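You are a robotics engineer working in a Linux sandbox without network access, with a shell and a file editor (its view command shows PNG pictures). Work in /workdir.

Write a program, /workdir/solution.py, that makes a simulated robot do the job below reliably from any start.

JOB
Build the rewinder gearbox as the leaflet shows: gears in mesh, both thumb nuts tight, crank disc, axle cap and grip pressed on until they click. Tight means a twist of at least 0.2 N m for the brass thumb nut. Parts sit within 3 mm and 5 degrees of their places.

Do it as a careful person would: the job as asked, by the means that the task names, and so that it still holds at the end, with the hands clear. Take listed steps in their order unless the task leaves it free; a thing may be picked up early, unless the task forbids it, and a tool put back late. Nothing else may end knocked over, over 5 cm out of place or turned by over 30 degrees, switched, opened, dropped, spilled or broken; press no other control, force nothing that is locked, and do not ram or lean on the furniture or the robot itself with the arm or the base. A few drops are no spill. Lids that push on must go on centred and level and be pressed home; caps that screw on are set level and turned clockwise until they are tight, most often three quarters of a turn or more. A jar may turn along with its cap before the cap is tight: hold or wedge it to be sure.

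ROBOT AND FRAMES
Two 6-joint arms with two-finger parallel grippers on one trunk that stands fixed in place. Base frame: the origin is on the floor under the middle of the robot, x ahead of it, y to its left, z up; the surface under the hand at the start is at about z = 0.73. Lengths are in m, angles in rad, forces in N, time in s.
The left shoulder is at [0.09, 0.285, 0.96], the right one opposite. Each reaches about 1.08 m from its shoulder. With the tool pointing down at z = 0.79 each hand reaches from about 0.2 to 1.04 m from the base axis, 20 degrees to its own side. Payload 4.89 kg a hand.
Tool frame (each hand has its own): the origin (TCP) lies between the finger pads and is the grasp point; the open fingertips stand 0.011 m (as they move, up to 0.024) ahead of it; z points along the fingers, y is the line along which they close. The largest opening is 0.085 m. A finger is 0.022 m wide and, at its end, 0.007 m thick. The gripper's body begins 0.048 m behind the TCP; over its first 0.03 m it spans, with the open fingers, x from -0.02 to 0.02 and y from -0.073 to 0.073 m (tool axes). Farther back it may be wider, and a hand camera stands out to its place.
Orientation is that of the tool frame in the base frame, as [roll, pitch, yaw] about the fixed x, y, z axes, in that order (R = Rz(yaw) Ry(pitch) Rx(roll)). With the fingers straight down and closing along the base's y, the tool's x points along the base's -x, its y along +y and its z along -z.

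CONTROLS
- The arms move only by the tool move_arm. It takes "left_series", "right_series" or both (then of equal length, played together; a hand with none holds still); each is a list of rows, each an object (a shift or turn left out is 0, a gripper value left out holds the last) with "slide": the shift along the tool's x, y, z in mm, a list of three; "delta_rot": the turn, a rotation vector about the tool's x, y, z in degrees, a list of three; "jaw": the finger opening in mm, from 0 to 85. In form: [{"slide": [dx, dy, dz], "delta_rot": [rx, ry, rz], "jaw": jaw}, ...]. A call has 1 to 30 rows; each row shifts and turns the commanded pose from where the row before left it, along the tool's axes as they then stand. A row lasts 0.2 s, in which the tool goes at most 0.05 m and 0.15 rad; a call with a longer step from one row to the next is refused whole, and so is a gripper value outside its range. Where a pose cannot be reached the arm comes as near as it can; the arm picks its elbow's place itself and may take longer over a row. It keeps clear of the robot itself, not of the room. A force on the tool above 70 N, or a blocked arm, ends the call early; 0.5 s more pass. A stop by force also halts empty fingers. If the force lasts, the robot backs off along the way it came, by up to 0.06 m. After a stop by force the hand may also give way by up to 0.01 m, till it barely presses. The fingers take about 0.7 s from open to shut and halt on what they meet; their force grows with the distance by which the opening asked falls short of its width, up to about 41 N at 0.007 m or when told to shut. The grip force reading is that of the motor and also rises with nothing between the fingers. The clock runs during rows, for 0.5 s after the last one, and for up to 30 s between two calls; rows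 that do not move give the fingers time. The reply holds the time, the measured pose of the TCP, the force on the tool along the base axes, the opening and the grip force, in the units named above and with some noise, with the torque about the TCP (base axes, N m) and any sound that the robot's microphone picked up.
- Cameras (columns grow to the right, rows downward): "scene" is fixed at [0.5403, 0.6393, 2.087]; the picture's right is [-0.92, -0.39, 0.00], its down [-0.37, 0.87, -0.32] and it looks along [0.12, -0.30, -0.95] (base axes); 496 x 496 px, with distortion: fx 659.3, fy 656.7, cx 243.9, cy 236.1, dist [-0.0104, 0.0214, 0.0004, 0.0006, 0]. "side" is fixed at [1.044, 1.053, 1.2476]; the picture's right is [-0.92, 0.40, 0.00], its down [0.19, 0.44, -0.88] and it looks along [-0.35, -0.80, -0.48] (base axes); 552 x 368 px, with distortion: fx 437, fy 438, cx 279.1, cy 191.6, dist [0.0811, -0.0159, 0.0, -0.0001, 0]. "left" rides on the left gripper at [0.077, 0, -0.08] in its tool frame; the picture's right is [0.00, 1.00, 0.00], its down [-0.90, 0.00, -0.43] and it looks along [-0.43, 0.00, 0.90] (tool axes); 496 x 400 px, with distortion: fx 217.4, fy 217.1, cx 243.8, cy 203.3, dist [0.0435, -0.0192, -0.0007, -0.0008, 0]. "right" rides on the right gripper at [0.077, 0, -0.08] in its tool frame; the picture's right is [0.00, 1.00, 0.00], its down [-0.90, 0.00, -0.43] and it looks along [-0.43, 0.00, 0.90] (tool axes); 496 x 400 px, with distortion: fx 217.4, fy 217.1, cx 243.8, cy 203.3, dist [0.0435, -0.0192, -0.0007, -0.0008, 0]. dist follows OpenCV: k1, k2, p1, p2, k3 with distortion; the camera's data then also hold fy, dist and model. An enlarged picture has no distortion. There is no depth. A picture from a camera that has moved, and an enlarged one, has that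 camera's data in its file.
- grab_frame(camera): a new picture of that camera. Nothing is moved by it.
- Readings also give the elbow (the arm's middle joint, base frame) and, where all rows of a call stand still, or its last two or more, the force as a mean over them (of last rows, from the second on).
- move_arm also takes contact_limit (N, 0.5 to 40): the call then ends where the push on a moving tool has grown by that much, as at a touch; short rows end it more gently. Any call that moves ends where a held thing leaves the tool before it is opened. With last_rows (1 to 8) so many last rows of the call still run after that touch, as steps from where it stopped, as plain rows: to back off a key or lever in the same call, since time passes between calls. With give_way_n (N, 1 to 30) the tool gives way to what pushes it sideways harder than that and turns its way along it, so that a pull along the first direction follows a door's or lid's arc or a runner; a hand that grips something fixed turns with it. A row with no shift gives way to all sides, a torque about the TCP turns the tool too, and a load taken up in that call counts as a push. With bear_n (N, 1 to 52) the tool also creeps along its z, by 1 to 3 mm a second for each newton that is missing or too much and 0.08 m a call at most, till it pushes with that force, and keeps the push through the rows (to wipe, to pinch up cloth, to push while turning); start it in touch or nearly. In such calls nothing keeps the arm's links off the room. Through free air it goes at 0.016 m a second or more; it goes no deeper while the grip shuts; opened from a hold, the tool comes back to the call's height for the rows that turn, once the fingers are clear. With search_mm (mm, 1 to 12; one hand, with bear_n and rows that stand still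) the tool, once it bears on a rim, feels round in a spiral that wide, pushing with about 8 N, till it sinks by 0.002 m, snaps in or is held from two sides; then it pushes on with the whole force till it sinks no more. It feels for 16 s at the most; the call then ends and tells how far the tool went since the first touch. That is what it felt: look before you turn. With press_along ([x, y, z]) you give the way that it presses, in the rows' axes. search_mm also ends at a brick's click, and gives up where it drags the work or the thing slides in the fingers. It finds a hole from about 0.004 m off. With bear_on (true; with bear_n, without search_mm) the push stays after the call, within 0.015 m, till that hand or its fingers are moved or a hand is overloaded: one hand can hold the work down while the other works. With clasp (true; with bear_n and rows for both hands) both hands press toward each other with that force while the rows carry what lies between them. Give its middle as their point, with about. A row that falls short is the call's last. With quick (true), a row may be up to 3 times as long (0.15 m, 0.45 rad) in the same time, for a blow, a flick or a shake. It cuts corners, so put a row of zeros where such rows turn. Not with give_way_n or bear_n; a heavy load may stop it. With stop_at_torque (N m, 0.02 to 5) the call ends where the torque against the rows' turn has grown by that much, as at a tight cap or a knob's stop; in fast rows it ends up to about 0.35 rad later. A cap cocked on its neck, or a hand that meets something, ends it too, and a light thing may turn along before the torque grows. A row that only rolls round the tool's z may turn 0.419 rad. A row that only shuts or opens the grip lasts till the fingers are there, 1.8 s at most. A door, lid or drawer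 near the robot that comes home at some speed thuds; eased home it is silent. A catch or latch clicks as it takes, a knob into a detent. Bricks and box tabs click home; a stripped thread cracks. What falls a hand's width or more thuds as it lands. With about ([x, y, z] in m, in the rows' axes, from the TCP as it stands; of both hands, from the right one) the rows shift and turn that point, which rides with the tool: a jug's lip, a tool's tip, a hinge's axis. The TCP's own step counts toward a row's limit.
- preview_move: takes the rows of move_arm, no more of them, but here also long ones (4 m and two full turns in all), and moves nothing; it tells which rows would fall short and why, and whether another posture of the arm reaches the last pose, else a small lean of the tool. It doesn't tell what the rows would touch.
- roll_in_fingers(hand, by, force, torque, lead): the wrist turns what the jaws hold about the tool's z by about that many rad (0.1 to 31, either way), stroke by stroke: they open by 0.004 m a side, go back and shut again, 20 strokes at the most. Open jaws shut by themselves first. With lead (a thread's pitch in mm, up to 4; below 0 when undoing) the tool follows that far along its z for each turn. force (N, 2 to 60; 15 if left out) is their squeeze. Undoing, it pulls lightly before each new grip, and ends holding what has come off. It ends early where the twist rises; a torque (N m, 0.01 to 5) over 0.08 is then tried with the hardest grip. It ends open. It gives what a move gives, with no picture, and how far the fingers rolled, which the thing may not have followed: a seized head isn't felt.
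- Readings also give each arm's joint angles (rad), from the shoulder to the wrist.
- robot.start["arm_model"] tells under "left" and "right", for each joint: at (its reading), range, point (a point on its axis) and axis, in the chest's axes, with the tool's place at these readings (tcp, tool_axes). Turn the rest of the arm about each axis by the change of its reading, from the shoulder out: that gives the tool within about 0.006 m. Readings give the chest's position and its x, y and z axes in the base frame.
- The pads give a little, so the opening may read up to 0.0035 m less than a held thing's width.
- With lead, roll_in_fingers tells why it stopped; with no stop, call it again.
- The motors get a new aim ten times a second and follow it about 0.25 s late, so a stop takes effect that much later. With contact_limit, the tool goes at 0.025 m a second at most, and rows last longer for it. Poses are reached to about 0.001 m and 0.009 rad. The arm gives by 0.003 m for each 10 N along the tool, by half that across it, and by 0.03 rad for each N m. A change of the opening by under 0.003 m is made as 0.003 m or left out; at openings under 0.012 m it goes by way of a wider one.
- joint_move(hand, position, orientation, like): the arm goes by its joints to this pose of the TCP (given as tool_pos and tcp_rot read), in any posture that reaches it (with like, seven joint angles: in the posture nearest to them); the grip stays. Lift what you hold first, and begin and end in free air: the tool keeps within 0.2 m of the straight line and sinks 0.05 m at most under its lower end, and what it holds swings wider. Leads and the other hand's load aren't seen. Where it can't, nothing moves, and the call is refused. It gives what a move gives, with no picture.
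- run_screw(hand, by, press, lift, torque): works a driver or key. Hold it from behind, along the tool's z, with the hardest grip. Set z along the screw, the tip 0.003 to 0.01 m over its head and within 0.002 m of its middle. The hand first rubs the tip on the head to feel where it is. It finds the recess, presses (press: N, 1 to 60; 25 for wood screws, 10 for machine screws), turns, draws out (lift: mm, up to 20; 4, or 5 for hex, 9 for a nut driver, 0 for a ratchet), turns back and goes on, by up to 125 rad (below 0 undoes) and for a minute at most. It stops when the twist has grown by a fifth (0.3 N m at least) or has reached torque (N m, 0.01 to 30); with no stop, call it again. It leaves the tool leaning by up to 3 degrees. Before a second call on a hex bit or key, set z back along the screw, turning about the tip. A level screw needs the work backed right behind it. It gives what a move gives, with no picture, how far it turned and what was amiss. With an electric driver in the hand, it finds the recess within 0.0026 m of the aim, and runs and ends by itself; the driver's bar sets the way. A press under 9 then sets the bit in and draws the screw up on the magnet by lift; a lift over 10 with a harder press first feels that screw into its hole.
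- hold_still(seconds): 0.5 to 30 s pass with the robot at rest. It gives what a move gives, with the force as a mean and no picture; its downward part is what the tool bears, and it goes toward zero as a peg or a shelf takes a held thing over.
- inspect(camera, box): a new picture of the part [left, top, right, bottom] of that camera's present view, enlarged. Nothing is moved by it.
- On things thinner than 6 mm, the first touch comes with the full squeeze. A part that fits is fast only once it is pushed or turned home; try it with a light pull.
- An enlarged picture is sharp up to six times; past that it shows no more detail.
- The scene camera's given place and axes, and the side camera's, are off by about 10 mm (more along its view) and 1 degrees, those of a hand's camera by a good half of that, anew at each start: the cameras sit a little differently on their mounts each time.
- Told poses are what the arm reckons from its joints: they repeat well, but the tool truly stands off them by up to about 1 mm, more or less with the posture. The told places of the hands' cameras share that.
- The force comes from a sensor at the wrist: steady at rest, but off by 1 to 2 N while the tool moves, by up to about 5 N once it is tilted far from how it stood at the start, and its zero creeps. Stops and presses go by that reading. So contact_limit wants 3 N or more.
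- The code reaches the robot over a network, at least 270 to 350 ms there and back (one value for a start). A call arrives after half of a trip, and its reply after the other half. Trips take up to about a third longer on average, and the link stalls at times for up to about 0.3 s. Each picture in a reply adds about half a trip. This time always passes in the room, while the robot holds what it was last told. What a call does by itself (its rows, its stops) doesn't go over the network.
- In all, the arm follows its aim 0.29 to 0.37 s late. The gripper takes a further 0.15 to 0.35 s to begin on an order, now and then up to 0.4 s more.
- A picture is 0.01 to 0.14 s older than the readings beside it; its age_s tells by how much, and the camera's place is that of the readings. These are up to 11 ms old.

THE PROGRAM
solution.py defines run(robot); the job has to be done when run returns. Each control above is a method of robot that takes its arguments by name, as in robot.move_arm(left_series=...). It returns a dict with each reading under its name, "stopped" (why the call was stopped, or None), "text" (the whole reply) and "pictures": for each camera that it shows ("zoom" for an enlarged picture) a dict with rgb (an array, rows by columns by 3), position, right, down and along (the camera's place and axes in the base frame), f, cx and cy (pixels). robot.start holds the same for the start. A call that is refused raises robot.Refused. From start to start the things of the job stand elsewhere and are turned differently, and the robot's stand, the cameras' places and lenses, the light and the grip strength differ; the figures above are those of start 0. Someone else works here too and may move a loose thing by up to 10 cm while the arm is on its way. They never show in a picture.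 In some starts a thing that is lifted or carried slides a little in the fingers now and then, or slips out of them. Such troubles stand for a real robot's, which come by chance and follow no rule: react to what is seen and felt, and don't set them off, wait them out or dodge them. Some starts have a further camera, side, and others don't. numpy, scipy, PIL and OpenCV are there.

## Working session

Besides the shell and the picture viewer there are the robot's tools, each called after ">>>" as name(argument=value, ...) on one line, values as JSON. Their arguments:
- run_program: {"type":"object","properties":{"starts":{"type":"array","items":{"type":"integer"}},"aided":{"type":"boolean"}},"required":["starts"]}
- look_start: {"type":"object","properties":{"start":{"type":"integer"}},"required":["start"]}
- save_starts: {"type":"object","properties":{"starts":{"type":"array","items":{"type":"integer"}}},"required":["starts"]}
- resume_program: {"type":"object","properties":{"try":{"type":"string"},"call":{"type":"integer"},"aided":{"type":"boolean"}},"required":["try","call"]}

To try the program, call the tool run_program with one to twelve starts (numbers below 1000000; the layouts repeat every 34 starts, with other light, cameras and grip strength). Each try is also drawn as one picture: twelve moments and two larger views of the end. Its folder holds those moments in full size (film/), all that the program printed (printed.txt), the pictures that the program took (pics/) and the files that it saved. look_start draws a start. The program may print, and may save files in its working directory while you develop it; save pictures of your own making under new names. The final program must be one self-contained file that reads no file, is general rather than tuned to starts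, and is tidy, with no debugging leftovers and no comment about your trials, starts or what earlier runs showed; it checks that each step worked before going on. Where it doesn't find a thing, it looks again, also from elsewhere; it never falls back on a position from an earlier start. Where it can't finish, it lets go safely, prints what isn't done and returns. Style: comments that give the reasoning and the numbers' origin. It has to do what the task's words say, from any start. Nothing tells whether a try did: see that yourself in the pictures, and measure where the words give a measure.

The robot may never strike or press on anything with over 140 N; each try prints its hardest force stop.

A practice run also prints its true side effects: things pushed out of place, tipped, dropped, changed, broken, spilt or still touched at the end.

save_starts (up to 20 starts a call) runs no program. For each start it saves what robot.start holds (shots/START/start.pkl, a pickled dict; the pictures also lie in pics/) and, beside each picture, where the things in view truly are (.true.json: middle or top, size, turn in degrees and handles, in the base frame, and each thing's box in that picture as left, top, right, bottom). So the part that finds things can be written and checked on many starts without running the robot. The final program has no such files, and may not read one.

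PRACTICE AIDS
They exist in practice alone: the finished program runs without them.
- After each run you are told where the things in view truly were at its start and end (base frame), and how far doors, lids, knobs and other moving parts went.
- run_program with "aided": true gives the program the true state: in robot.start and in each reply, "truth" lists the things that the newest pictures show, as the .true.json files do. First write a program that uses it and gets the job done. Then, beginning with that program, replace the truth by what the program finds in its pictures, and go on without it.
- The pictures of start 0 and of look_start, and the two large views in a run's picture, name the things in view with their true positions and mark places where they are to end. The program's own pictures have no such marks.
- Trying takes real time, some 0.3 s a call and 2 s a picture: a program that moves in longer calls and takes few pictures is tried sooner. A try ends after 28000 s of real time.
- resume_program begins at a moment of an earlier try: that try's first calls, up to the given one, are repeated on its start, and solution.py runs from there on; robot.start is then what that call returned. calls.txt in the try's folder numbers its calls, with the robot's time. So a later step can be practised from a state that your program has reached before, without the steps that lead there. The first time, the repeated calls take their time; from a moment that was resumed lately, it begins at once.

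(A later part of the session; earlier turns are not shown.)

>>> run_program(starts=[47,48,49,51,59,62,63,64,65,66,67,35])

```text
start 47: the program ran to its end; ended at 428 s after 181 calls; force stops 0; side effects: none; picture: runs/031_start47/film.png
truly, at the start (base frame, m): gearbox base middle [0.837, 0.224, 0.777], turned -135.0 degrees; train gear middle [1.053, 0.494, 0.76], turned 160.0 degrees; short gear spacer middle [0.768, 0.376, 0.746], turned -61.0 degrees; train gear middle [0.921, 0.176, 0.755], turned -76.0 degrees; medium gear spacer middle [0.853, 0.47, 0.751], turned -92.0 degrees; train gear middle [0.989, 0.552, 0.75], turned -55.0 degrees; tall gear spacer middle [0.939, 0.445, 0.755], turned 94.0 degrees; train gear middle [0.876, 0.398, 0.755], turned 154.0 degrees; gearbox pillar middle [0.851, 0.098, 0.761], turned 153.0 degrees; gearbox pillar middle [0.727, 0.008, 0.761], turned -135.0 degrees; gearbox bridge middle [0.745, 0.295, 0.754], turned -135.0 degrees; brass thumb nut middle [0.628, 0.313, 0.737], turned -76.0 degrees; brass thumb nut middle [0.642, -0.045, 0.748], turned 89.0 degrees; crank disc middle [0.518, 0.064, 0.756], turned 124.0 degrees; axle cap middle [0.547, 0.129, 0.749], turned -26.0 degrees; crank grip middle [0.633, 0.123, 0.748], turned 83.0 degrees
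truly, at the end (base frame, m): gearbox base middle [0.837, 0.224, 0.777], turned -135.0 degrees; train gear middle [0.873, 0.261, 0.769], turned -78.0 degrees; short gear spacer middle [0.779, 0.391, 0.746], turned 27.0 degrees; train gear middle [0.921, 0.176, 0.755], turned -76.0 degrees; medium gear spacer middle [0.853, 0.47, 0.751], turned -92.0 degrees; train gear middle [0.989, 0.552, 0.751], turned -55.0 degrees; tall gear spacer middle [0.939, 0.445, 0.755], turned 94.0 degrees; train gear middle [0.876, 0.398, 0.756], turned 154.0 degrees; gearbox pillar middle [0.851, 0.098, 0.761], turned 153.0 degrees; gearbox pillar middle [0.727, 0.008, 0.761], turned -135.0 degrees; gearbox bridge middle [0.745, 0.295, 0.754], turned -135.0 degrees; brass thumb nut middle [0.628, 0.313, 0.737], turned -76.0 degrees; brass thumb nut middle [0.642, -0.045, 0.748], turned 89.0 degrees; crank disc middle [0.518, 0.064, 0.756], turned 124.0 degrees; axle cap middle [0.547, 0.129, 0.749], turned -26.0 degrees; crank grip middle [0.634, 0.123, 0.749], turned 0.0 degrees
Stopped: no clear way. Not done: short spacer, yellow gear, medium spacer, green gear, tall spacer, blue gear, pillar, pillar, bridge, thumb nut, thumb nut, crank disc, axle cap, grip.
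['stopped in row 6 (left hand): the held t', 'no clear way', 'no clear way', 'no clear way', 'no clear way', 'no clear way', 'no clear way', 'no clear way']

start 48: the program ran to its end; ended at 1577 s after 649 calls; force stops 0; side effects: none; picture: runs/031_start48/film.png
truly, at the start (base frame, m): gearbox base middle [0.766, 0.295, 0.777], turned -135.0 degrees; train gear middle [0.916, 0.617, 0.76], turned 21.0 degrees; short gear spacer middle [0.762, 0.646, 0.734], turned 18.0 degrees; train gear middle [0.888, 0.298, 0.755], turned 175.0 degrees; medium gear spacer middle [0.835, 0.463, 0.751], turned -48.0 degrees; train gear middle [0.997, 0.441, 0.75], turned 41.0 degrees; tall gear spacer middle [0.936, 0.498, 0.755], turned -86.0 degrees; train gear middle [0.657, 0.444, 0.752], turned 3.0 degrees; gearbox pillar middle [0.932, 0.361, 0.761], turned 28.0 degrees; gearbox pillar middle [0.644, 0.049, 0.761], turned 170.0 degrees; gearbox bridge middle [0.674, 0.366, 0.754], turned -135.0 degrees; brass thumb nut middle [0.572, 0.234, 0.748], turned 165.0 degrees; brass thumb nut middle [0.503, 0.199, 0.748], turned -62.0 degrees; crank disc middle [0.457, 0.122, 0.756], turned -21.0 degrees; axle cap middle [0.488, 0.036, 0.737], turned 120.0 degrees; crank grip middle [0.643, 0.106, 0.748], turned -15.0 degrees
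truly, at the end (base frame, m): gearbox base middle [0.766, 0.295, 0.777], turned -135.0 degrees; train gear middle [0.803, 0.332, 0.769], turned 48.0 degrees; short gear spacer middle [0.778, 0.307, 0.755], turned 34.0 degrees; train gear middle [0.778, 0.307, 0.773], turned -133.0 degrees; medium gear spacer middle [0.754, 0.283, 0.76], turned -18.0 degrees; train gear middle [0.753, 0.283, 0.777], turned 71.0 degrees; tall gear spacer middle [0.729, 0.258, 0.765], turned -55.0 degrees; train gear middle [0.729, 0.259, 0.792], turned 21.0 degrees; gearbox pillar middle [0.692, 0.222, 0.769], turned 72.0 degrees; gearbox pillar middle [0.84, 0.368, 0.769], turned -129.0 degrees; gearbox bridge middle [0.766, 0.295, 0.791], turned -135.0 degrees; brass thumb nut middle [0.692, 0.222, 0.8], turned -165.0 degrees; brass thumb nut middle [0.84, 0.368, 0.8], turned -23.0 degrees; crank disc middle [0.729, 0.259, 0.809], turned -131.0 degrees; axle cap middle [0.729, 0.258, 0.812], turned 134.0 degrees; crank grip middle [0.718, 0.245, 0.818], turned -92.0 degrees
The gearbox is built.
['stopped in row 14 (left hand): the held ', 'stopped in row 17 (left hand): the held ']

start 49: the program ran to its end; ended at 1418 s after 580 calls; force stops 0; side effects: none; picture: runs/031_start49/film.png
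truly, at the start (base frame, m): gearbox base middle [0.73, 0.401, 0.777], turned -135.0 degrees; train gear middle [0.907, 0.586, 0.76], turned 22.0 degrees; short gear spacer middle [0.618, 0.579, 0.734], turned 160.0 degrees; train gear middle [0.846, 0.395, 0.755], turned -12.0 degrees; medium gear spacer middle [0.73, 0.593, 0.751], turned 9.0 degrees; train gear middle [1.007, 0.633, 0.747], turned -148.0 degrees; tall gear spacer middle [0.802, 0.564, 0.755], turned 49.0 degrees; train gear middle [0.742, 0.717, 0.743], turned 17.0 degrees; gearbox pillar middle [0.736, 0.301, 0.761], turned -50.0 degrees; gearbox pillar middle [0.621, 0.185, 0.761], turned -135.0 degrees; gearbox bridge middle [0.639, 0.472, 0.754], turned -135.0 degrees; brass thumb nut middle [0.589, 0.282, 0.748], turned 144.0 degrees; brass thumb nut middle [0.425, 0.217, 0.748], turned -148.0 degrees; crank disc middle [0.481, 0.17, 0.756], turned -31.0 degrees; axle cap middle [0.627, 0.224, 0.749], turned -128.0 degrees; crank grip middle [0.537, 0.28, 0.748], turned 0.0 degrees
truly, at the end (base frame, m): gearbox base middle [0.73, 0.4, 0.777], turned -135.0 degrees; train gear middle [0.768, 0.436, 0.769], turned 38.0 degrees; short gear spacer middle [0.743, 0.412, 0.755], turned 171.0 degrees; train gear middle [0.743, 0.412, 0.773], turned 29.0 degrees; medium gear spacer middle [0.718, 0.387, 0.76], turned 27.0 degrees; train gear middle [0.718, 0.387, 0.777], turned -20.0 degrees; tall gear spacer middle [0.694, 0.363, 0.764], turned 77.0 degrees; train gear middle [0.694, 0.363, 0.791], turned 26.0 degrees; gearbox pillar middle [0.656, 0.326, 0.769], turned -6.0 degrees; gearbox pillar middle [0.804, 0.472, 0.769], turned -75.0 degrees; gearbox bridge middle [0.73, 0.4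, 0.791], turned -135.0 degrees; brass thumb nut middle [0.656, 0.327, 0.8], turned 175.0 degrees; brass thumb nut middle [0.804, 0.473, 0.8], turned -103.0 degrees; crank disc middle [0.694, 0.363, 0.809], turned -141.0 degrees; axle cap middle [0.693, 0.363, 0.812], turned -83.0 degrees; crank grip middle [0.68, 0.352, 0.818], turned 117.0 degrees
The gearbox is built.
[]

start 51: the program ran to its end; ended at 1458 s after 603 calls; force stops 0; side effects: none; picture: runs/031_start51/film.png
truly, at the start (base frame, m): gearbox base middle [0.801, 0.26, 0.777], turned -135.0 degrees; train gear middle [0.948, 0.54, 0.76], turned -66.0 degrees; short gear spacer middle [0.769, 0.494, 0.735], turned -26.0 degrees; train gear middle [1.007, 0.32, 0.755], turned -142.0 degrees; medium gear spacer middle [0.776, 0.327, 0.751], turned -91.0 degrees; train gear middle [0.915, 0.627, 0.747], turned -118.0 degrees; tall gear spacer middle [0.836, 0.513, 0.755], turned 87.0 degrees; train gear middle [0.883, 0.438, 0.755], turned -104.0 degrees; gearbox pillar middle [0.943, 0.221, 0.761], turned 44.0 degrees; gearbox pillar middle [0.695, 0.002, 0.761], turned 73.0 degrees; gearbox bridge middle [0.709, 0.33, 0.754], turned -135.0 degrees; brass thumb nut middle [0.606, 0.393, 0.737], turned 23.0 degrees; brass thumb nut middle [0.597, 0.008, 0.748], turned 2.0 degrees; crank disc middle [0.674, 0.09, 0.756], turned -152.0 degrees; axle cap middle [0.544, 0.133, 0.749], turned 21.0 degrees; crank grip middle [0.509, 0.186, 0.748], turned -74.0 degrees
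truly, at the end (base frame, m): gearbox base middle [0.801, 0.26, 0.777], turned -135.0 degrees; train gear middle [0.838, 0.297, 0.769], turned -38.0 degrees; short gear spacer middle [0.814, 0.272, 0.755], turned 50.0 degrees; train gear middle [0.814, 0.272, 0.773], turned -7.0 degrees; medium gear spacer middle [0.789, 0.248, 0.76], turned -10.0 degrees; train gear middle [0.789, 0.248, 0.777], turned -100.0 degrees; tall gear spacer middle [0.764, 0.224, 0.764], turned 126.0 degrees; train gear middle [0.764, 0.224, 0.792], turned -73.0 degrees; gearbox pillar middle [0.727, 0.187, 0.769], turned 119.0 degrees; gearbox pillar middle [0.875, 0.333, 0.769], turned 148.0 degrees; gearbox bridge middle [0.801, 0.26, 0.791], turned -135.0 degrees; brass thumb nut middle [0.875, 0.333, 0.8], turned 39.0 degrees; brass thumb nut middle [0.727, 0.187, 0.8], turned 61.0 degrees; crank disc middle [0.764, 0.224, 0.809], turned -133.0 degrees; axle cap middle [0.764, 0.224, 0.812], turned 81.0 degrees; crank grip middle [0.752, 0.211, 0.818], turned 140.0 degrees
The gearbox is built.
[]

start 59: the program ran to its end; ended at 1700 s after 647 calls; force stops 0; side effects: none; picture: runs/031_start59/film.png
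truly, at the start (base frame, m): gearbox base middle [0.801, 0.26, 0.777], turned -135.0 degrees; train gear middle [1.066, 0.46, 0.76], turned 139.0 degrees; short gear spacer middle [0.86, 0.445, 0.746], turned 19.0 degrees; train gear middle [1.015, 0.341, 0.755], turned -51.0 degrees; medium gear spacer middle [0.89, 0.382, 0.751], turned 164.0 degrees; train gear middle [0.981, 0.443, 0.75], turned -59.0 degrees; tall gear spacer middle [0.836, 0.393, 0.755], turned 153.0 degrees; train gear middle [0.867, 0.532, 0.755], turned 35.0 degrees; gearbox pillar middle [0.92, 0.202, 0.761], turned -41.0 degrees; gearbox pillar middle [0.707, -0.011, 0.761], turned -100.0 degrees; gearbox bridge middle [0.709, 0.33, 0.754], turned -135.0 degrees; brass thumb nut middle [0.651, 0.342, 0.748], turned 30.0 degrees; brass thumb nut middle [0.549, 0.162, 0.748], turned 136.0 degrees; crank disc middle [0.541, 0.037, 0.756], turned 61.0 degrees; axle cap middle [0.491, 0.119, 0.749], turned 106.0 degrees; crank grip middle [0.572, -0.023, 0.736], turned -153.0 degrees
truly, at the end (base frame, m): gearbox base middle [0.801, 0.259, 0.777], turned -136.0 degrees; train gear middle [0.838, 0.295, 0.769], turned -96.0 degrees; short gear spacer middle [0.814, 0.271, 0.755], turned 54.0 degrees; train gear middle [0.813, 0.272, 0.773], turned 85.0 degrees; medium gear spacer middle [0.789, 0.247, 0.76], turned 178.0 degrees; train gear middle [0.789, 0.247, 0.777], turned -29.0 degrees; tall gear spacer middle [0.764, 0.223, 0.765], turned -174.0 degrees; train gear middle [0.764, 0.223, 0.792], turned 56.0 degrees; gearbox pillar middle [0.727, 0.186, 0.769], turned 33.0 degrees; gearbox pillar middle [0.875, 0.332, 0.769], turned -25.0 degrees; gearbox bridge middle [0.801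, 0.26, 0.791], turned -135.0 degrees; brass thumb nut middle [0.727, 0.186, 0.8], turned 89.0 degrees; brass thumb nut middle [0.875, 0.332, 0.8], turned -180.0 degrees; crank disc middle [0.764, 0.223, 0.809], turned 43.0 degrees; axle cap middle [0.764, 0.223, 0.812], turned 166.0 degrees; crank grip middle [0.777, 0.235, 0.818], turned 76.0 degrees
The gearbox is built.
[]

start 62: the program ran to its end; ended at 1791 s after 706 calls; force stops 0; side effects: none; picture: runs/031_start62/film.png
truly, at the start (base frame, m): gearbox base middle [0.73, 0.33, 0.777], turned -135.0 degrees; train gear middle [0.901, 0.639, 0.76], turned -143.0 degrees; short gear spacer middle [0.686, 0.548, 0.734], turned -18.0 degrees; train gear middle [0.955, 0.41, 0.755], turned 59.0 degrees; medium gear spacer middle [0.806, 0.629, 0.751], turned -15.0 degrees; train gear middle [1.013, 0.548, 0.75], turned 102.0 degrees; tall gear spacer middle [0.784, 0.657, 0.743], turned 38.0 degrees; train gear middle [0.839, 0.467, 0.755], turned 6.0 degrees; gearbox pillar middle [0.756, 0.25, 0.761], turned -136.0 degrees; gearbox pillar middle [0.572, 0.064, 0.761], turned -84.0 degrees; gearbox bridge middle [0.639, 0.401, 0.754], turned -135.0 degrees; brass thumb nut middle [0.611, 0.304, 0.748], turned 72.0 degrees; brass thumb nut middle [0.473, 0.05, 0.737], turned 79.0 degrees; crank disc middle [0.413, 0.18, 0.756], turned 149.0 degrees; axle cap middle [0.551, 0.172, 0.749], turned -10.0 degrees; crank grip middle [0.511, 0.281, 0.748], turned 39.0 degrees
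truly, at the end (base frame, m): gearbox base middle [0.731, 0.328, 0.777], turned -134.0 degrees; train gear middle [0.766, 0.366, 0.769], turned -132.0 degrees; short gear spacer middle [0.743, 0.341, 0.755], turned 77.0 degrees; train gear middle [0.743, 0.341, 0.773], turned 34.0 degrees; medium gear spacer middle [0.719, 0.316, 0.76], turned -5.0 degrees; train gear middle [0.719, 0.316, 0.777], turned -162.0 degrees; tall gear spacer middle [0.695, 0.291, 0.764], turned 60.0 degrees; train gear middle [0.695, 0.291, 0.791], turned 44.0 degrees; gearbox pillar middle [0.659, 0.253, 0.769], turned -88.0 degrees; gearbox pillar middle [0.803, 0.403, 0.769], turned -22.0 degrees; gearbox bridge middle [0.731, 0.329, 0.791], turned -134.0 degrees; brass thumb nut middle [0.803, 0.403, 0.8], turned 133.0 degrees; brass thumb nut middle [0.659, 0.253, 0.8], turned -85.0 degrees; crank disc middle [0.695, 0.291, 0.809], turned -147.0 degrees; axle cap middle [0.695, 0.291, 0.812], turned 51.0 degrees; crank grip middle [0.68, 0.281, 0.818], turned 132.0 degrees
The gearbox is built.
['stopped in row 4 (left hand): the held t', 'stopped in row 10 (left hand): the held ']

start 63: the program ran to its end; ended at 1582 s after 649 calls; force stops 0; side effects: none; picture: runs/031_start63/film.png
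truly, at the start (base frame, m): gearbox base middle [0.801, 0.26, 0.777], turned -135.0 degrees; train gear middle [1.044, 0.457, 0.76], turned -81.0 degrees; short gear spacer middle [0.938, 0.458, 0.746], turned 56.0 degrees; train gear middle [0.98, 0.297, 0.755], turned -61.0 degrees; medium gear spacer middle [0.804, 0.47, 0.751], turned 8.0 degrees; train gear middle [0.962, 0.555, 0.75], turned -92.0 degrees; tall gear spacer middle [0.772, 0.339, 0.755], turned 90.0 degrees; train gear middle [0.764, 0.517, 0.743], turned 40.0 degrees; gearbox pillar middle [0.863, 0.231, 0.761], turned 140.0 degrees; gearbox pillar middle [0.68, 0.003, 0.761], turned 73.0 degrees; gearbox bridge middle [0.709, 0.33, 0.754], turned -135.0 degrees; brass thumb nut middle [0.707, 0.263, 0.748], turned -43.0 degrees; brass thumb nut middle [0.606, 0.043, 0.748], turned -154.0 degrees; crank disc middle [0.532, 0.125, 0.756], turned 56.0 degrees; axle cap middle [0.634, -0.002, 0.749], turned 130.0 degrees; crank grip middle [0.563, 0.01, 0.748], turned -149.0 degrees
truly, at the end (base frame, m): gearbox base middle [0.801, 0.26, 0.777], turned -135.0 degrees; train gear middle [0.838, 0.297, 0.769], turned 51.0 degrees; short gear spacer middle [0.814, 0.273, 0.755], turned 82.0 degrees; train gear middle [0.814, 0.273, 0.773], turned -16.0 degrees; medium gear spacer middle [0.789, 0.248, 0.76], turned 33.0 degrees; train gear middle [0.789, 0.248, 0.777], turned -67.0 degrees; tall gear spacer middle [0.765, 0.224, 0.764], turned -170.0 degrees; train gear middle [0.765, 0.224, 0.791], turned 78.0 degrees; gearbox pillar middle [0.728, 0.187, 0.769], turned -174.0 degrees; gearbox pillar middle [0.874, 0.334, 0.769], turned 148.0 degrees; gearbox bridge middle [0.801, 0.261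, 0.791], turned -135.0 degrees; brass thumb nut middle [0.728, 0.187, 0.8], turned 16.0 degrees; brass thumb nut middle [0.875, 0.334, 0.8], turned -112.0 degrees; crank disc middle [0.765, 0.224, 0.809], turned -133.0 degrees; axle cap middle [0.764, 0.224, 0.812], turned -155.0 degrees; crank grip middle [0.753, 0.211, 0.818], turned -108.0 degrees
The gearbox is built.
['stopped in row 4 (left hand): the held t', 'pick grip', 'pick grip']

start 64: the program ran to its end; ended at 1452 s after 593 calls; force stops 0; side effects: none; picture: runs/031_start64/film.png
truly, at the start (base frame, m): gearbox base middle [0.742, 0.385, 0.777], turned -123.0 degrees; train gear middle [1.026, 0.552, 0.76], turned 36.0 degrees; short gear spacer middle [0.861, 0.59, 0.746], turned -132.0 degrees; train gear middle [0.856, 0.334, 0.755], turned -84.0 degrees; medium gear spacer middle [0.757, 0.585, 0.751], turned -143.0 degrees; train gear middle [0.912, 0.658, 0.75], turned -20.0 degrees; tall gear spacer middle [0.808, 0.638, 0.755], turned -102.0 degrees; train gear middle [0.884, 0.526, 0.756], turned -135.0 degrees; gearbox pillar middle [0.829, 0.262, 0.761], turned -86.0 degrees; gearbox pillar middle [0.626, 0.098, 0.761], turned -48.0 degrees; gearbox bridge middle [0.674, 0.436, 0.754], turned -135.0 degrees; brass thumb nut middle [0.639, 0.46, 0.748], turned 26.0 degrees; brass thumb nut middle [0.612, 0.141, 0.748], turned -88.0 degrees; crank disc middle [0.471, 0.247, 0.756], turned 65.0 degrees; axle cap middle [0.49, 0.32, 0.749], turned 24.0 degrees; crank grip middle [0.492, 0.126, 0.736], turned -36.0 degrees
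truly, at the end (base frame, m): gearbox base middle [0.742, 0.385, 0.777], turned -124.0 degrees; train gear middle [0.771, 0.429, 0.769], turned 158.0 degrees; short gear spacer middle [0.752, 0.4, 0.755], turned -90.0 degrees; train gear middle [0.752, 0.4, 0.773], turned -17.0 degrees; medium gear spacer middle [0.733, 0.371, 0.76], turned -112.0 degrees; train gear middle [0.733, 0.371, 0.777], turned 14.0 degrees; tall gear spacer middle [0.713, 0.342, 0.764], turned -69.0 degrees; train gear middle [0.714, 0.342, 0.792], turned -90.0 degrees; gearbox pillar middle [0.684, 0.299, 0.769], turned -16.0 degrees; gearbox pillar middle [0.8, 0.472, 0.769], turned 23.0 degrees; gearbox bridge middle [0.742, 0.386, 0.791], turned -124.0 degrees; brass thumb nut middle [0.8, 0.472, 0.8], turned 52.0 degrees; brass thumb nut middle [0.684, 0.299, 0.8], turned -32.0 degrees; crank disc middle [0.714, 0.342, 0.809], turned -120.0 degrees; axle cap middle [0.713, 0.342, 0.812], turned 80.0 degrees; crank grip middle [0.705, 0.327, 0.818], turned 140.0 degrees
The gearbox is built.
[]

start 65: the program ran to its end; ended at 1497 s after 654 calls; force stops 0; side effects: none; picture: runs/031_start65/film.png
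truly, at the start (base frame, m): gearbox base middle [0.837, 0.295, 0.777], turned -135.0 degrees; train gear middle [1.084, 0.45, 0.76], turned -135.0 degrees; short gear spacer middle [0.82, 0.491, 0.746], turned -179.0 degrees; train gear middle [1.035, 0.36, 0.755], turned 98.0 degrees; medium gear spacer middle [0.72, 0.479, 0.739], turned -16.0 degrees; train gear middle [1.076, 0.59, 0.738], turned -67.0 degrees; tall gear spacer middle [0.916, 0.51, 0.755], turned 66.0 degrees; train gear middle [0.955, 0.455, 0.756], turned -135.0 degrees; gearbox pillar middle [0.979, 0.32, 0.761], turned -10.0 degrees; gearbox pillar middle [0.726, 0.032, 0.761], turned -22.0 degrees; gearbox bridge middle [0.745, 0.366, 0.754], turned -135.0 degrees; brass thumb nut middle [0.753, 0.169, 0.748], turned -97.0 degrees; brass thumb nut middle [0.669, 0.041, 0.748], turned 57.0 degrees; crank disc middle [0.589, 0.122, 0.756], turned -104.0 degrees; axle cap middle [0.541, 0.163, 0.749], turned 167.0 degrees; crank grip middle [0.619, -0.004, 0.736], turned 93.0 degrees
truly, at the end (base frame, m): gearbox base middle [0.833, 0.297, 0.777], turned -136.0 degrees; train gear middle [0.871, 0.332, 0.769], turned -30.0 degrees; short gear spacer middle [0.846, 0.308, 0.755], turned -169.0 degrees; train gear middle [0.846, 0.308, 0.773], turned -120.0 degrees; medium gear spacer middle [0.821, 0.285, 0.76], turned 9.0 degrees; train gear middle [0.821, 0.285, 0.777], turned 65.0 degrees; tall gear spacer middle [0.796, 0.261, 0.764], turned 101.0 degrees; train gear middle [0.796, 0.261, 0.792], turned -99.0 degrees; gearbox pillar middle [0.758, 0.225, 0.769], turned 26.0 degrees; gearbox pillar middle [0.909, 0.368, 0.769], turned 37.0 degrees; gearbox bridge middle [0.834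, 0.297, 0.791], turned -137.0 degrees; brass thumb nut middle [0.758, 0.225, 0.8], turned -128.0 degrees; brass thumb nut middle [0.909, 0.368, 0.8], turned 101.0 degrees; crank disc middle [0.796, 0.261, 0.809], turned -135.0 degrees; axle cap middle [0.796, 0.261, 0.812], turned -134.0 degrees; crank grip middle [0.783, 0.248, 0.818], turned 131.0 degrees
The gearbox is built.
[]

start 66: the program ran to its end; ended at 1485 s after 604 calls; force stops 0; side effects: none; picture: runs/031_start66/film.png
truly, at the start (base frame, m): gearbox base middle [0.766, 0.366, 0.777], turned -135.0 degrees; train gear middle [1.026, 0.548, 0.76], turned -42.0 degrees; short gear spacer middle [0.698, 0.592, 0.734], turned -144.0 degrees; train gear middle [0.923, 0.372, 0.755], turned 45.0 degrees; medium gear spacer middle [0.812, 0.635, 0.751], turned 102.0 degrees; train gear middle [0.967, 0.696, 0.744], turned -144.0 degrees; tall gear spacer middle [0.875, 0.55, 0.755], turned -40.0 degrees; train gear middle [0.647, 0.532, 0.743], turned 90.0 degrees; gearbox pillar middle [0.746, 0.252, 0.761], turned -84.0 degrees; gearbox pillar middle [0.672, 0.069, 0.749], turned 167.0 degrees; gearbox bridge middle [0.674, 0.436, 0.754], turned -135.0 degrees; brass thumb nut middle [0.548, 0.492, 0.737], turned -102.0 degrees; brass thumb nut middle [0.614, 0.227, 0.748], turned 177.0 degrees; crank disc middle [0.578, 0.081, 0.756], turned 61.0 degrees; axle cap middle [0.478, 0.24, 0.749], turned -92.0 degrees; crank grip middle [0.547, 0.185, 0.748], turned 54.0 degrees
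truly, at the end (base frame, m): gearbox base middle [0.767, 0.366, 0.777], turned -135.0 degrees; train gear middle [0.803, 0.402, 0.769], turned 79.0 degrees; short gear spacer middle [0.779, 0.378, 0.755], turned -125.0 degrees; train gear middle [0.779, 0.378, 0.773], turned 93.0 degrees; medium gear spacer middle [0.755, 0.353, 0.76], turned 126.0 degrees; train gear middle [0.754, 0.354, 0.777], turned 127.0 degrees; tall gear spacer middle [0.73, 0.329, 0.764], turned -12.0 degrees; train gear middle [0.73, 0.329, 0.791], turned 118.0 degrees; gearbox pillar middle [0.84, 0.439, 0.769], turned -36.0 degrees; gearbox pillar middle [0.693, 0.293, 0.769], turned -132.0 degrees; gearbox bridge middle [0.767, 0.366, 0.791], turned -135.0 degrees; brass thumb nut middle [0.84, 0.439, 0.8], turned -102.0 degrees; brass thumb nut middle [0.693, 0.292, 0.8], turned -153.0 degrees; crank disc middle [0.73, 0.329, 0.809], turned -131.0 degrees; axle cap middle [0.73, 0.329, 0.812], turned -47.0 degrees; crank grip middle [0.719, 0.316, 0.818], turned 127.0 degrees
The gearbox is built.
[]

start 67: the program ran to its end; ended at 1401 s after 609 calls; force stops 0; side effects: none; picture: runs/031_start67/film.png
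truly, at the start (base frame, m): gearbox base middle [0.801, 0.33, 0.777], turned -135.0 degrees; train gear middle [0.997, 0.652, 0.755], turned 42.0 degrees; short gear spacer middle [0.725, 0.557, 0.734], turned 163.0 degrees; train gear middle [0.901, 0.305, 0.755], turned -59.0 degrees; medium gear spacer middle [0.851, 0.533, 0.751], turned 108.0 degrees; train gear middle [1.02, 0.564, 0.75], turned -124.0 degrees; tall gear spacer middle [0.76, 0.551, 0.737], turned 46.0 degrees; train gear middle [0.817, 0.64, 0.743], turned 173.0 degrees; gearbox pillar middle [0.851, 0.226, 0.761], turned -137.0 degrees; gearbox pillar middle [0.725, 0.054, 0.749], turned 132.0 degrees; gearbox bridge middle [0.709, 0.401, 0.754], turned -135.0 degrees; brass thumb nut middle [0.578, 0.317, 0.748], turned 162.0 degrees; brass thumb nut middle [0.429, 0.19, 0.739], turned -73.0 degrees; crank disc middle [0.593, 0.209, 0.756], turned -123.0 degrees; axle cap middle [0.549, 0.102, 0.749], turned -45.0 degrees; crank grip middle [0.647, 0.138, 0.748], turned 61.0 degrees
truly, at the end (base frame, m): gearbox base middle [0.8, 0.33, 0.777], turned -135.0 degrees; train gear middle [0.836, 0.367, 0.769], turned 141.0 degrees; short gear spacer middle [0.812, 0.342, 0.755], turned -167.0 degrees; train gear middle [0.812, 0.342, 0.773], turned -6.0 degrees; medium gear spacer middle [0.788, 0.317, 0.76], turned 141.0 degrees; train gear middle [0.788, 0.318, 0.777], turned -12.0 degrees; tall gear spacer middle [0.764, 0.293, 0.764], turned -99.0 degrees; train gear middle [0.764, 0.293, 0.791], turned -171.0 degrees; gearbox pillar middle [0.727, 0.256, 0.769], turned -92.0 degrees; gearbox pillar middle [0.873, 0.403, 0.769], turned 162.0 degrees; gearbox bridge middle [0.8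, 0.33, 0.791], turned -135.0 degrees; brass thumb nut middle [0.873, 0.404, 0.8], turned -166.0 degrees; brass thumb nut middle [0.727, 0.256, 0.8], turned -76.0 degrees; crank disc middle [0.764, 0.293, 0.809], turned -135.0 degrees; axle cap middle [0.763, 0.293, 0.812], turned 15.0 degrees; crank grip middle [0.751, 0.281, 0.818], turned 144.0 degrees
The gearbox is built.
['pick thumb nut']

start 35: the program ran to its end; ended at 673 s after 306 calls; force stops 0; side effects: none; picture: runs/031_start35/film.png
truly, at the start (base frame, m): gearbox base middle [0.907, 0.083, 0.777], turned -135.0 degrees; train gear middle [1.016, 0.385, 0.76], turned 156.0 degrees; short gear spacer middle [0.892, 0.164, 0.746], turned -154.0 degrees; train gear middle [1.068, 0.107, 0.755], turned 44.0 degrees; medium gear spacer middle [0.792, 0.264, 0.739], turned 134.0 degrees; train gear middle [1.102, 0.324, 0.75], turned 89.0 degrees; tall gear spacer middle [0.927, 0.32, 0.755], turned -122.0 degrees; train gear middle [0.87, 0.337, 0.743], turned -125.0 degrees; gearbox pillar middle [0.852, -0.145, 0.761], turned -92.0 degrees; gearbox pillar middle [0.798, -0.231, 0.749], turned -92.0 degrees; gearbox bridge middle [0.815, 0.153, 0.754], turned -135.0 degrees; brass thumb nut middle [0.737, 0.227, 0.737], turned 168.0 degrees; brass thumb nut middle [0.702, -0.206, 0.748], turned 68.0 degrees; crank disc middle [0.638, 0.037, 0.756], turned -2.0 degrees; axle cap middle [0.591, -0.081, 0.749], turned -120.0 degrees; crank grip middle [0.805, -0.097, 0.748], turned 52.0 degrees
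truly, at the end (base frame, m): gearbox base middle [0.874, 0.077, 0.777], turned -117.0 degrees; train gear middle [0.704, -0.101, 0.76], turned -65.0 degrees; short gear spacer middle [0.744, -0.03, 0.746], turned -163.0 degrees; train gear middle [1.068, 0.107, 0.755], turned 44.0 degrees; medium gear spacer middle [0.792, 0.264, 0.739], turned 134.0 degrees; train gear middle [1.102, 0.324, 0.751], turned 89.0 degrees; tall gear spacer middle [0.927, 0.32, 0.755], turned -122.0 degrees; train gear middle [0.87, 0.337, 0.743], turned -125.0 degrees; gearbox pillar middle [0.852, -0.145, 0.761], turned -92.0 degrees; gearbox pillar middle [0.798, -0.231, 0.749], turned -92.0 degrees; gearbox bridge middle [0.815, 0.153, 0.754], turned -135.0 degrees; brass thumb nut middle [0.737, 0.227, 0.737], turned 168.0 degrees; brass thumb nut middle [0.702, -0.206, 0.748], turned 68.0 degrees; crank disc middle [0.638, 0.037, 0.756], turned -2.0 degrees; axle cap middle [0.591, -0.081, 0.749], turned -120.0 degrees; crank grip middle [0.804, -0.096, 0.749], turned 147.0 degrees
Stopped: the red gear has shifted in the fingers. Not done: red gear, short spacer, yellow gear, medium spacer, green gear, tall spacer, blue gear, pillar, pillar, bridge, thumb nut, thumb nut, crank disc, axle cap, grip.
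['no clear way', 'the red gear has shifted in the fingers', 'the red gear has shifted in the fingers', 'the red gear has shifted in the fingers', 'the red gear has shifted in the fingers', 'the red gear has shifted in the fingers']
```

```bash
cd /workdir; tail -42 runs/031_start47/log.txt | cut -c1-170; echo; sed -n '28,200p' runs/031_start35/log.txt | cut -c1-170; grep -h "gains\|stock" runs/031_*/log.txt | paste - -
```

```text
135 317s   feel 51.5 left 46.2 dF [ 0.  -0.4  0.9]
136 324s    ~ move_arm {'bear_n': 5, 'search_mm': 4} stopped in row 2 (left hand): it sank and bears again, or is held from two sides; the commanded pose is now the measu
136 324s lift 0 lower red gear 0.8
138 330s   feel 50.4 left 0.0 dF [ 0.1  0.5 -0.6]
142 332s   base True 0.56 3 [-0.09  0.32 -0.14] [-0.07 -0.07  0.14]
143 332s seat red gear True 0.58/0.99 [-0.31 -0.13  0.45] tilt 0.6
143 332s === STEP 1 short spacer state143
146 342s   feel 40.0 left 0.0 dF [-0.2  0.3  0.7]
148 346s pick short spacer True 0.88 shift [ 0.15 -0.04  0.  ] tilt 0 lean 0 w 14.0/14.1 [ 0.03  0.   28.06]
149 348s    ~ move_arm {} stopped in row 6 (left hand): the held thing left the tool; the commanded pose is now the measured one []
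149 348s go failed [848.67 236.78 840.57] [-0. -0. -1.] off [-58.77 101.72 -22.47] [ -0.     0.19 -65.47] stretch 0.709 roll 0.85 in 0.00
149 348s TROUBLE in travel stopped in row 6 (left hand): the held thing left the tool; the commanded pose is now the measured one
151 351s recovered, load False
155 353s   base True 0.76 3 [ 0.43 -0.26  1.04] [-0.02  0.   -0.26]
160 357s   base True 0.74 3 [-0.41  0.24 -0.23] [-0.02  0.04  0.  ]
161 357s seat short spacer False 0.05/0.17 [-0.   -0.   44.83] tilt 0.0
165 364s examine short spacer sure 0.47/0.36 [776.28 334.44 748.85] tilt 73 low 10.9
168 389s   feel 39.9 left 0.0 dF [ 0.2 -0.2 -0.5]
170 393s pick bridge True 0.86 shift [-0.29 -0.13  0.1 ] tilt 0 lean 0 w 28.0/28.1 [ 0.31  0.   25.09]
170 393s TROUBLE in travel no clear way
170 393s === STEP -1 noway state170
171 396s recovered, load True
171 396s TROUBLE in travel no clear way
171 396s === STEP -1 noway state171
172 400s recovered, load True
172 400s TROUBLE in travel no clear way
172 400s === STEP -1 noway state172
173 404s recovered, load True
173 404s TROUBLE in travel no clear way
173 404s === STEP -1 noway state173
174 407s recovered, load True
174 407s TROUBLE in travel no clear way
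174 407s === STEP -1 noway state174
175 411s recovered, load True
175 411s TROUBLE in travel no clear way
175 411s === STEP -1 noway state175
176 414s recovered, load True
176 414s TROUBLE in travel no clear way
176 414s === STEP -1 noway state176
177 418s recovered, load True
178 421s   feel 46.2 left 21.6 dF [0.1 0.4 1.3]
181 427s END

128 324s TROUBLE in travel no clear way
128 324s === STEP -1 noway state128
130 331s recovered, load False
134 334s   base True 0.72 3 [ 0.3  -1.16  0.2 ] [ 0.01 -0.02 -0.12]
139 339s   base True 0.62 3 [-0.75  0.49 -0.06] [-0.09  0.02  0.19]
140 339s seat red gear False 0.03/0.00 [0.01 0.01 0.39] tilt 0.0
144 343s   base True 0.80 3 [0.54 0.72 0.02] [ 0.1  -0.03 -0.07]
146 351s   feel 39.9 left 0.0 dF [ 0.1 -0.3 -0.2]
150 364s   feel 73.3 left 0.0 dF [-0.2  0.2 -0.5]
154 366s   base True 0.72 3 [-0.43  1.17 -0.23] [ 0.08 -0.01 -2.  ]
154 366s base near [-33.27  -6.03  -0.21]
157 379s   feel 40.3 left 0.0 dF [ 0.  -0.2 -0.4]
159 382s pick red gear True 0.59 shift [0.74 0.01 0.18] tilt 15 lean 15 w 11.8/12.1 [ 6.79 -0.   43.02]
162 395s   feel 26.5 left 0.0 dF [-0.5  0.3  1.7]
164 398s set down [ 703.52 -100.65  759.96] tilt 0
169 405s examine red gear sure 0.57/0.96 [ 703.53 -101.01  760.35] tilt 0 low 12.3
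172 417s   feel 39.9 left 0.0 dF [ 0.  -0.1  0. ]
174 420s pick red gear True 0.63 shift [-0.23 -0.07  0.21] tilt 0 lean 0 w 11.8/12.1 [ 0.1   0.   43.35]
178 426s   base True 0.75 3 [ 0.17 -0.07 -0.11] [-0.    0.04 -0.03]
179 426s   load 0.32 [ 0.1   0.   43.35] axis [-0.11 -0.  ] at None 
181 438s   feel 26.5 left 2.1 dF [-0.1  0.   1.3]
183 441s set down [ 703.59 -100.95  759.91] tilt 0
183 441s TROUBLE in step the red gear has shifted in the fingers
185 445s recovered, load False
190 450s   base True 0.72 3 [-0.13 -1.15  0.05] [-0.03  0.08  0.08]
194 454s   base True 0.66 2 [ 0.27  0.8  -0.79] [-0.02  0.   -0.32]
195 454s seat red gear False 0.03/0.00 [ 0.01 -0.    0.08] tilt 0.0
199 461s examine red gear sure 0.54/0.97 [ 704.48 -101.07  760.53] tilt 0 low 12.5
202 472s   feel 40.2 left 0.0 dF [-0.4 -0.1  0.2]
204 476s pick red gear True 0.62 shift [-0.02 -0.01  0.22] tilt 0 lean 0 w 11.8/12.1 [-0.64 -0.   43.77]
208 482s   base True 0.76 3 [0.17 0.36 0.36] [-0.01  0.01  0.3 ]
209 482s   load 0.31 [-0.64 -0.   43.77] axis [0.11 0.  ] at None 
211 494s   feel 26.5 left 2.4 dF [-0.1  0.1  0.5]
213 497s set down [ 703.5  -100.73  759.92] tilt 0
213 497s TROUBLE in step the red gear has shifted in the fingers
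215 501s recovered, load False
219 505s   base True 0.72 3 [-0.24 -0.87  0.34] [-0.04  0.08 -0.02]
223 508s   base True 0.67 2 [ 0.14  0.4  -0.64] [-0.01  0.02 -0.3 ]
224 508s seat red gear False 0.06/0.00 [ 0.01 -0.09 10.71] tilt 0.3
228 516s examine red gear sure 0.56/0.96 [ 704.4  -101.01  760.02] tilt 0 low 12.0
231 528s   feel 40.0 left 0.0 dF [ 0.  -0.2 -0.2]
233 531s pick red gear True 0.60 shift [-0.34  0.21  0.15] tilt 0 lean 0 w 11.8/12.1 [ 0.19 -0.   43.88]
237 536s   base True 0.73 3 [-0.    0.39  0.29] [-0.    0.01  0.34]
238 536s   load 0.34 [ 0.19 -0.   43.88] axis [-0.  0.] at None 
240 548s   feel 26.5 left 1.9 dF [-0.6  0.   0.3]
242 552s set down [ 703.57 -100.82  759.89] tilt 0
242 552s TROUBLE in step the red gear has shifted in the fingers
244 555s recovered, load False
248 559s   base True 0.72 3 [-0.28 -1.01  0.59] [-0.05  0.07 -0.06]
252 563s   base True 0.67 2 [ 0.3   0.62 -0.79] [-0.05  0.   -0.18]
253 563s seat red gear False 0.05/0.00 [ 0.   -0.04 10.83] tilt 0.1
257 571s examine red gear sure 0.57/0.96 [ 704.52 -101.46  760.06] tilt 0 low 12.1
260 582s   feel 40.0 left 0.0 dF [-0.3 -0.3 -0.2]
262 585s pick red gear True 0.60 shift [-0.18  0.11  0.21] tilt 0 lean 0 w 11.8/12.1 [ 0.57  0.   43.24]
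266 591s   base True 0.73 3 [-0.12  0.53  0.38] [0.01 0.01 0.16]
267 591s   load 0.32 [ 0.57  0.   43.24] axis [ 0. -0.] at None 
269 602s   feel 26.5 left 2.1 dF [-0.5  0.3  0.7]
271 606s set down [ 703.41 -100.71  759.9 ] tilt 0
271 606s TROUBLE in step the red gear has shifted in the fingers
273 609s recovered, load False
278 614s   base True 0.73 3 [-0.17 -0.94  0.47] [0.02 0.06 0.04]
282 618s   base True 0.66 2 [ 0.22  0.66 -0.98] [-0.    0.   -0.25]
283 618s seat red gear False 0.05/0.00 [-0.02 -0.15 10.9 ] tilt 0.5
287 626s examine red gear sure 0.55/0.97 [ 703.28 -100.37  760.4 ] tilt 0 low 12.4
290 636s   feel 39.9 left 0.0 dF [ 0.3 -0.4 -0.3]
292 640s pick red gear True 0.61 shift [-0.01 -0.42  0.2 ] tilt 0 lean 0 w 11.8/11.5 [-0.52 -0.   43.4 ]
297 648s   base True 0.74 3 [0.14 0.11 0.44] [-0.01  0.01  0.31]
298 648s   load 0.34 [-0.52 -0.   43.4 ] axis [0.11 0.  ] at None 
300 660s   feel 26.5 left 2.3 dF [0.4 0.2 0.4]
302 664s set down [ 703.6  -100.79  759.93] tilt 0
302 664s TROUBLE in step the red gear has shifted in the fingers
304 667s recovered, load False
306 672s END
22 28s gains [0.99 1.   1.  ]	107 271s stock missing []
21 25s gains [1.   1.   0.95]	105 248s stock missing []
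21 26s gains [1.03 1.   0.98]	106 260s stock missing []
21 25s gains [1.05 1.   0.98]	105 251s stock missing []
21 25s gains [0.93 1.   0.96]	107 251s stock missing []
21 26s gains [0.98 1.   1.  ]	106 257s stock missing []
21 26s gains [1.02 1.   0.98]	106 258s stock missing []
21 28s gains [0.98 1.   1.03]	106 262s stock missing []
21 27s gains [1.   1.   0.95]	105 260s stock missing []
21 25s gains [1.12 1.   0.94]	107 255s stock missing []
21 26s gains [1.04 1.   1.01]	105 268s stock missing []
21 24s gains [1.05 1.   0.96]	105 248s stock missing []
```

```bash
cd /workdir && ls runs/031_start35/ov | tr '\n' ' '; ls runs/031_start47/ov | tail -8; python3 - <<'EOF'
import cv2,numpy as np,glob
a=[cv2.imread(f) for f in ['runs/031_start35/ov/0179_load.jpg','runs/031_start35/ov/0174_pick.jpg','runs/031_start35/ov/0169_ex.jpg']]
b=[cv2.imread(f) for f in ['runs/031_start47/ov/0165_ex.jpg','runs/031_start47/ov/0170_pick.jpg','runs/031_start47/ov/0161_seat.jpg']]
cv2.imwrite('/tmp/m.png',np.vstack([np.hstack(a),np.hstack(b)]))
EOF
grep -h "load" runs/031_*/log.txt | grep -v recov | awk '{print $4}' | sort -n | head -30 | tr '\n' ' '; for d in runs/031_*; do grep -A3 "pick red gear True" $d/log.txt | grep " load" | head -1 | cut -c1-80; done
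```

```text
0051_ex.jpg 0055_ex.jpg 0059_ex.jpg 0063_ex.jpg 0067_ex.jpg 0071_ex.jpg 0075_ex.jpg 0079_ex.jpg 0083_ex.jpg 0087_ex.jpg 0091_ex.jpg 0095_ex.jpg 0099_ex.jpg 0103_ex.jpg 0107_ex.jpg 0111_base.jpg 0116_pick.jpg 0124_ex.jpg 0128_base.jpg 0134_base.jpg 0139_base.jpg 0140_seat.jpg 0144_base.jpg 0154_base.jpg 0159_pick.jpg 0169_ex.jpg 0174_pick.jpg 0178_base.jpg 0179_load.jpg 0190_base.jpg 0194_base.jpg 0195_seat.jpg 0199_ex.jpg 0204_pick.jpg 0208_base.jpg 0209_load.jpg 0219_base.jpg 0223_base.jpg 0224_seat.jpg 0228_ex.jpg 0233_pick.jpg 0237_base.jpg 0238_load.jpg 0248_base.jpg 0252_base.jpg 0253_seat.jpg 0257_ex.jpg 0262_pick.jpg 0266_base.jpg 0267_load.jpg 0278_base.jpg 0282_base.jpg 0283_seat.jpg 0287_ex.jpg 0292_pick.jpg 0297_base.jpg 0298_load.jpg 0142_base.jpg
0143_seat.jpg
0148_pick.jpg
0155_base.jpg
0160_base.jpg
0161_seat.jpg
0165_ex.jpg
0170_pick.jpg
0.31 0.32 0.32 0.34 0.34 0.43 0.46 0.49 0.55 0.55 0.55 0.56 0.57 0.57 0.57 0.57 0.57 0.57 0.57 0.57 0.57 0.57 0.57 0.57 0.58 0.58 0.58 0.58 0.58 0.58 179 426s   load 0.32 [ 0.1   0.   43.35] axis [-0.11 -0.  ] at None 
129 308s   load 0.61 [ 0.23  0.02 42.91] axis [ 0.1  -0.01] at [-52.22   0.23  7
116 282s   load 0.59 [-0.11 -0.07 43.27] axis [0.38 0.15] at [-52.08  -0.28  71.
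115 276s   load 0.61 [-0.34  0.22 43.27] axis [ 0.45 -0.03] at [-51.46  -0.11  7
117 272s   load 0.59 [-0.04 -0.01 44.18] axis [ 0.13 -0.02] at [-52.4    1.03  7
130 324s   load 0.57 [-0.1  -0.01 44.05] axis [0.03 0.3 ] at [-52.29  -0.63  72.
116 280s   load 0.58 [-0.32  0.08 44.14] axis [-0.36 -0.21] at [-51.36  -0.43  7
131 324s   load 0.60 [-0.66 -0.21 43.97] axis [0.23 0.13] at [-52.45  -0.7   72.
128 319s   load 0.63 [-0.32 -0.12 43.43] axis [-0.52  0.13] at [-51.09  -0.22  7
131 315s   load 0.58 [-0.71  0.02 43.8 ] axis [0.7  0.13] at [-52.15   0.25  72.
129 326s   load 0.59 [-0.27  0.2  44.2 ] axis [-0.09  0.55] at [-51.21  -0.22  7
128 302s   load 0.55 [ 0.26  0.16 43.6 ] axis [-0.22 -0.3 ] at [-51.69  -0.26  7
```

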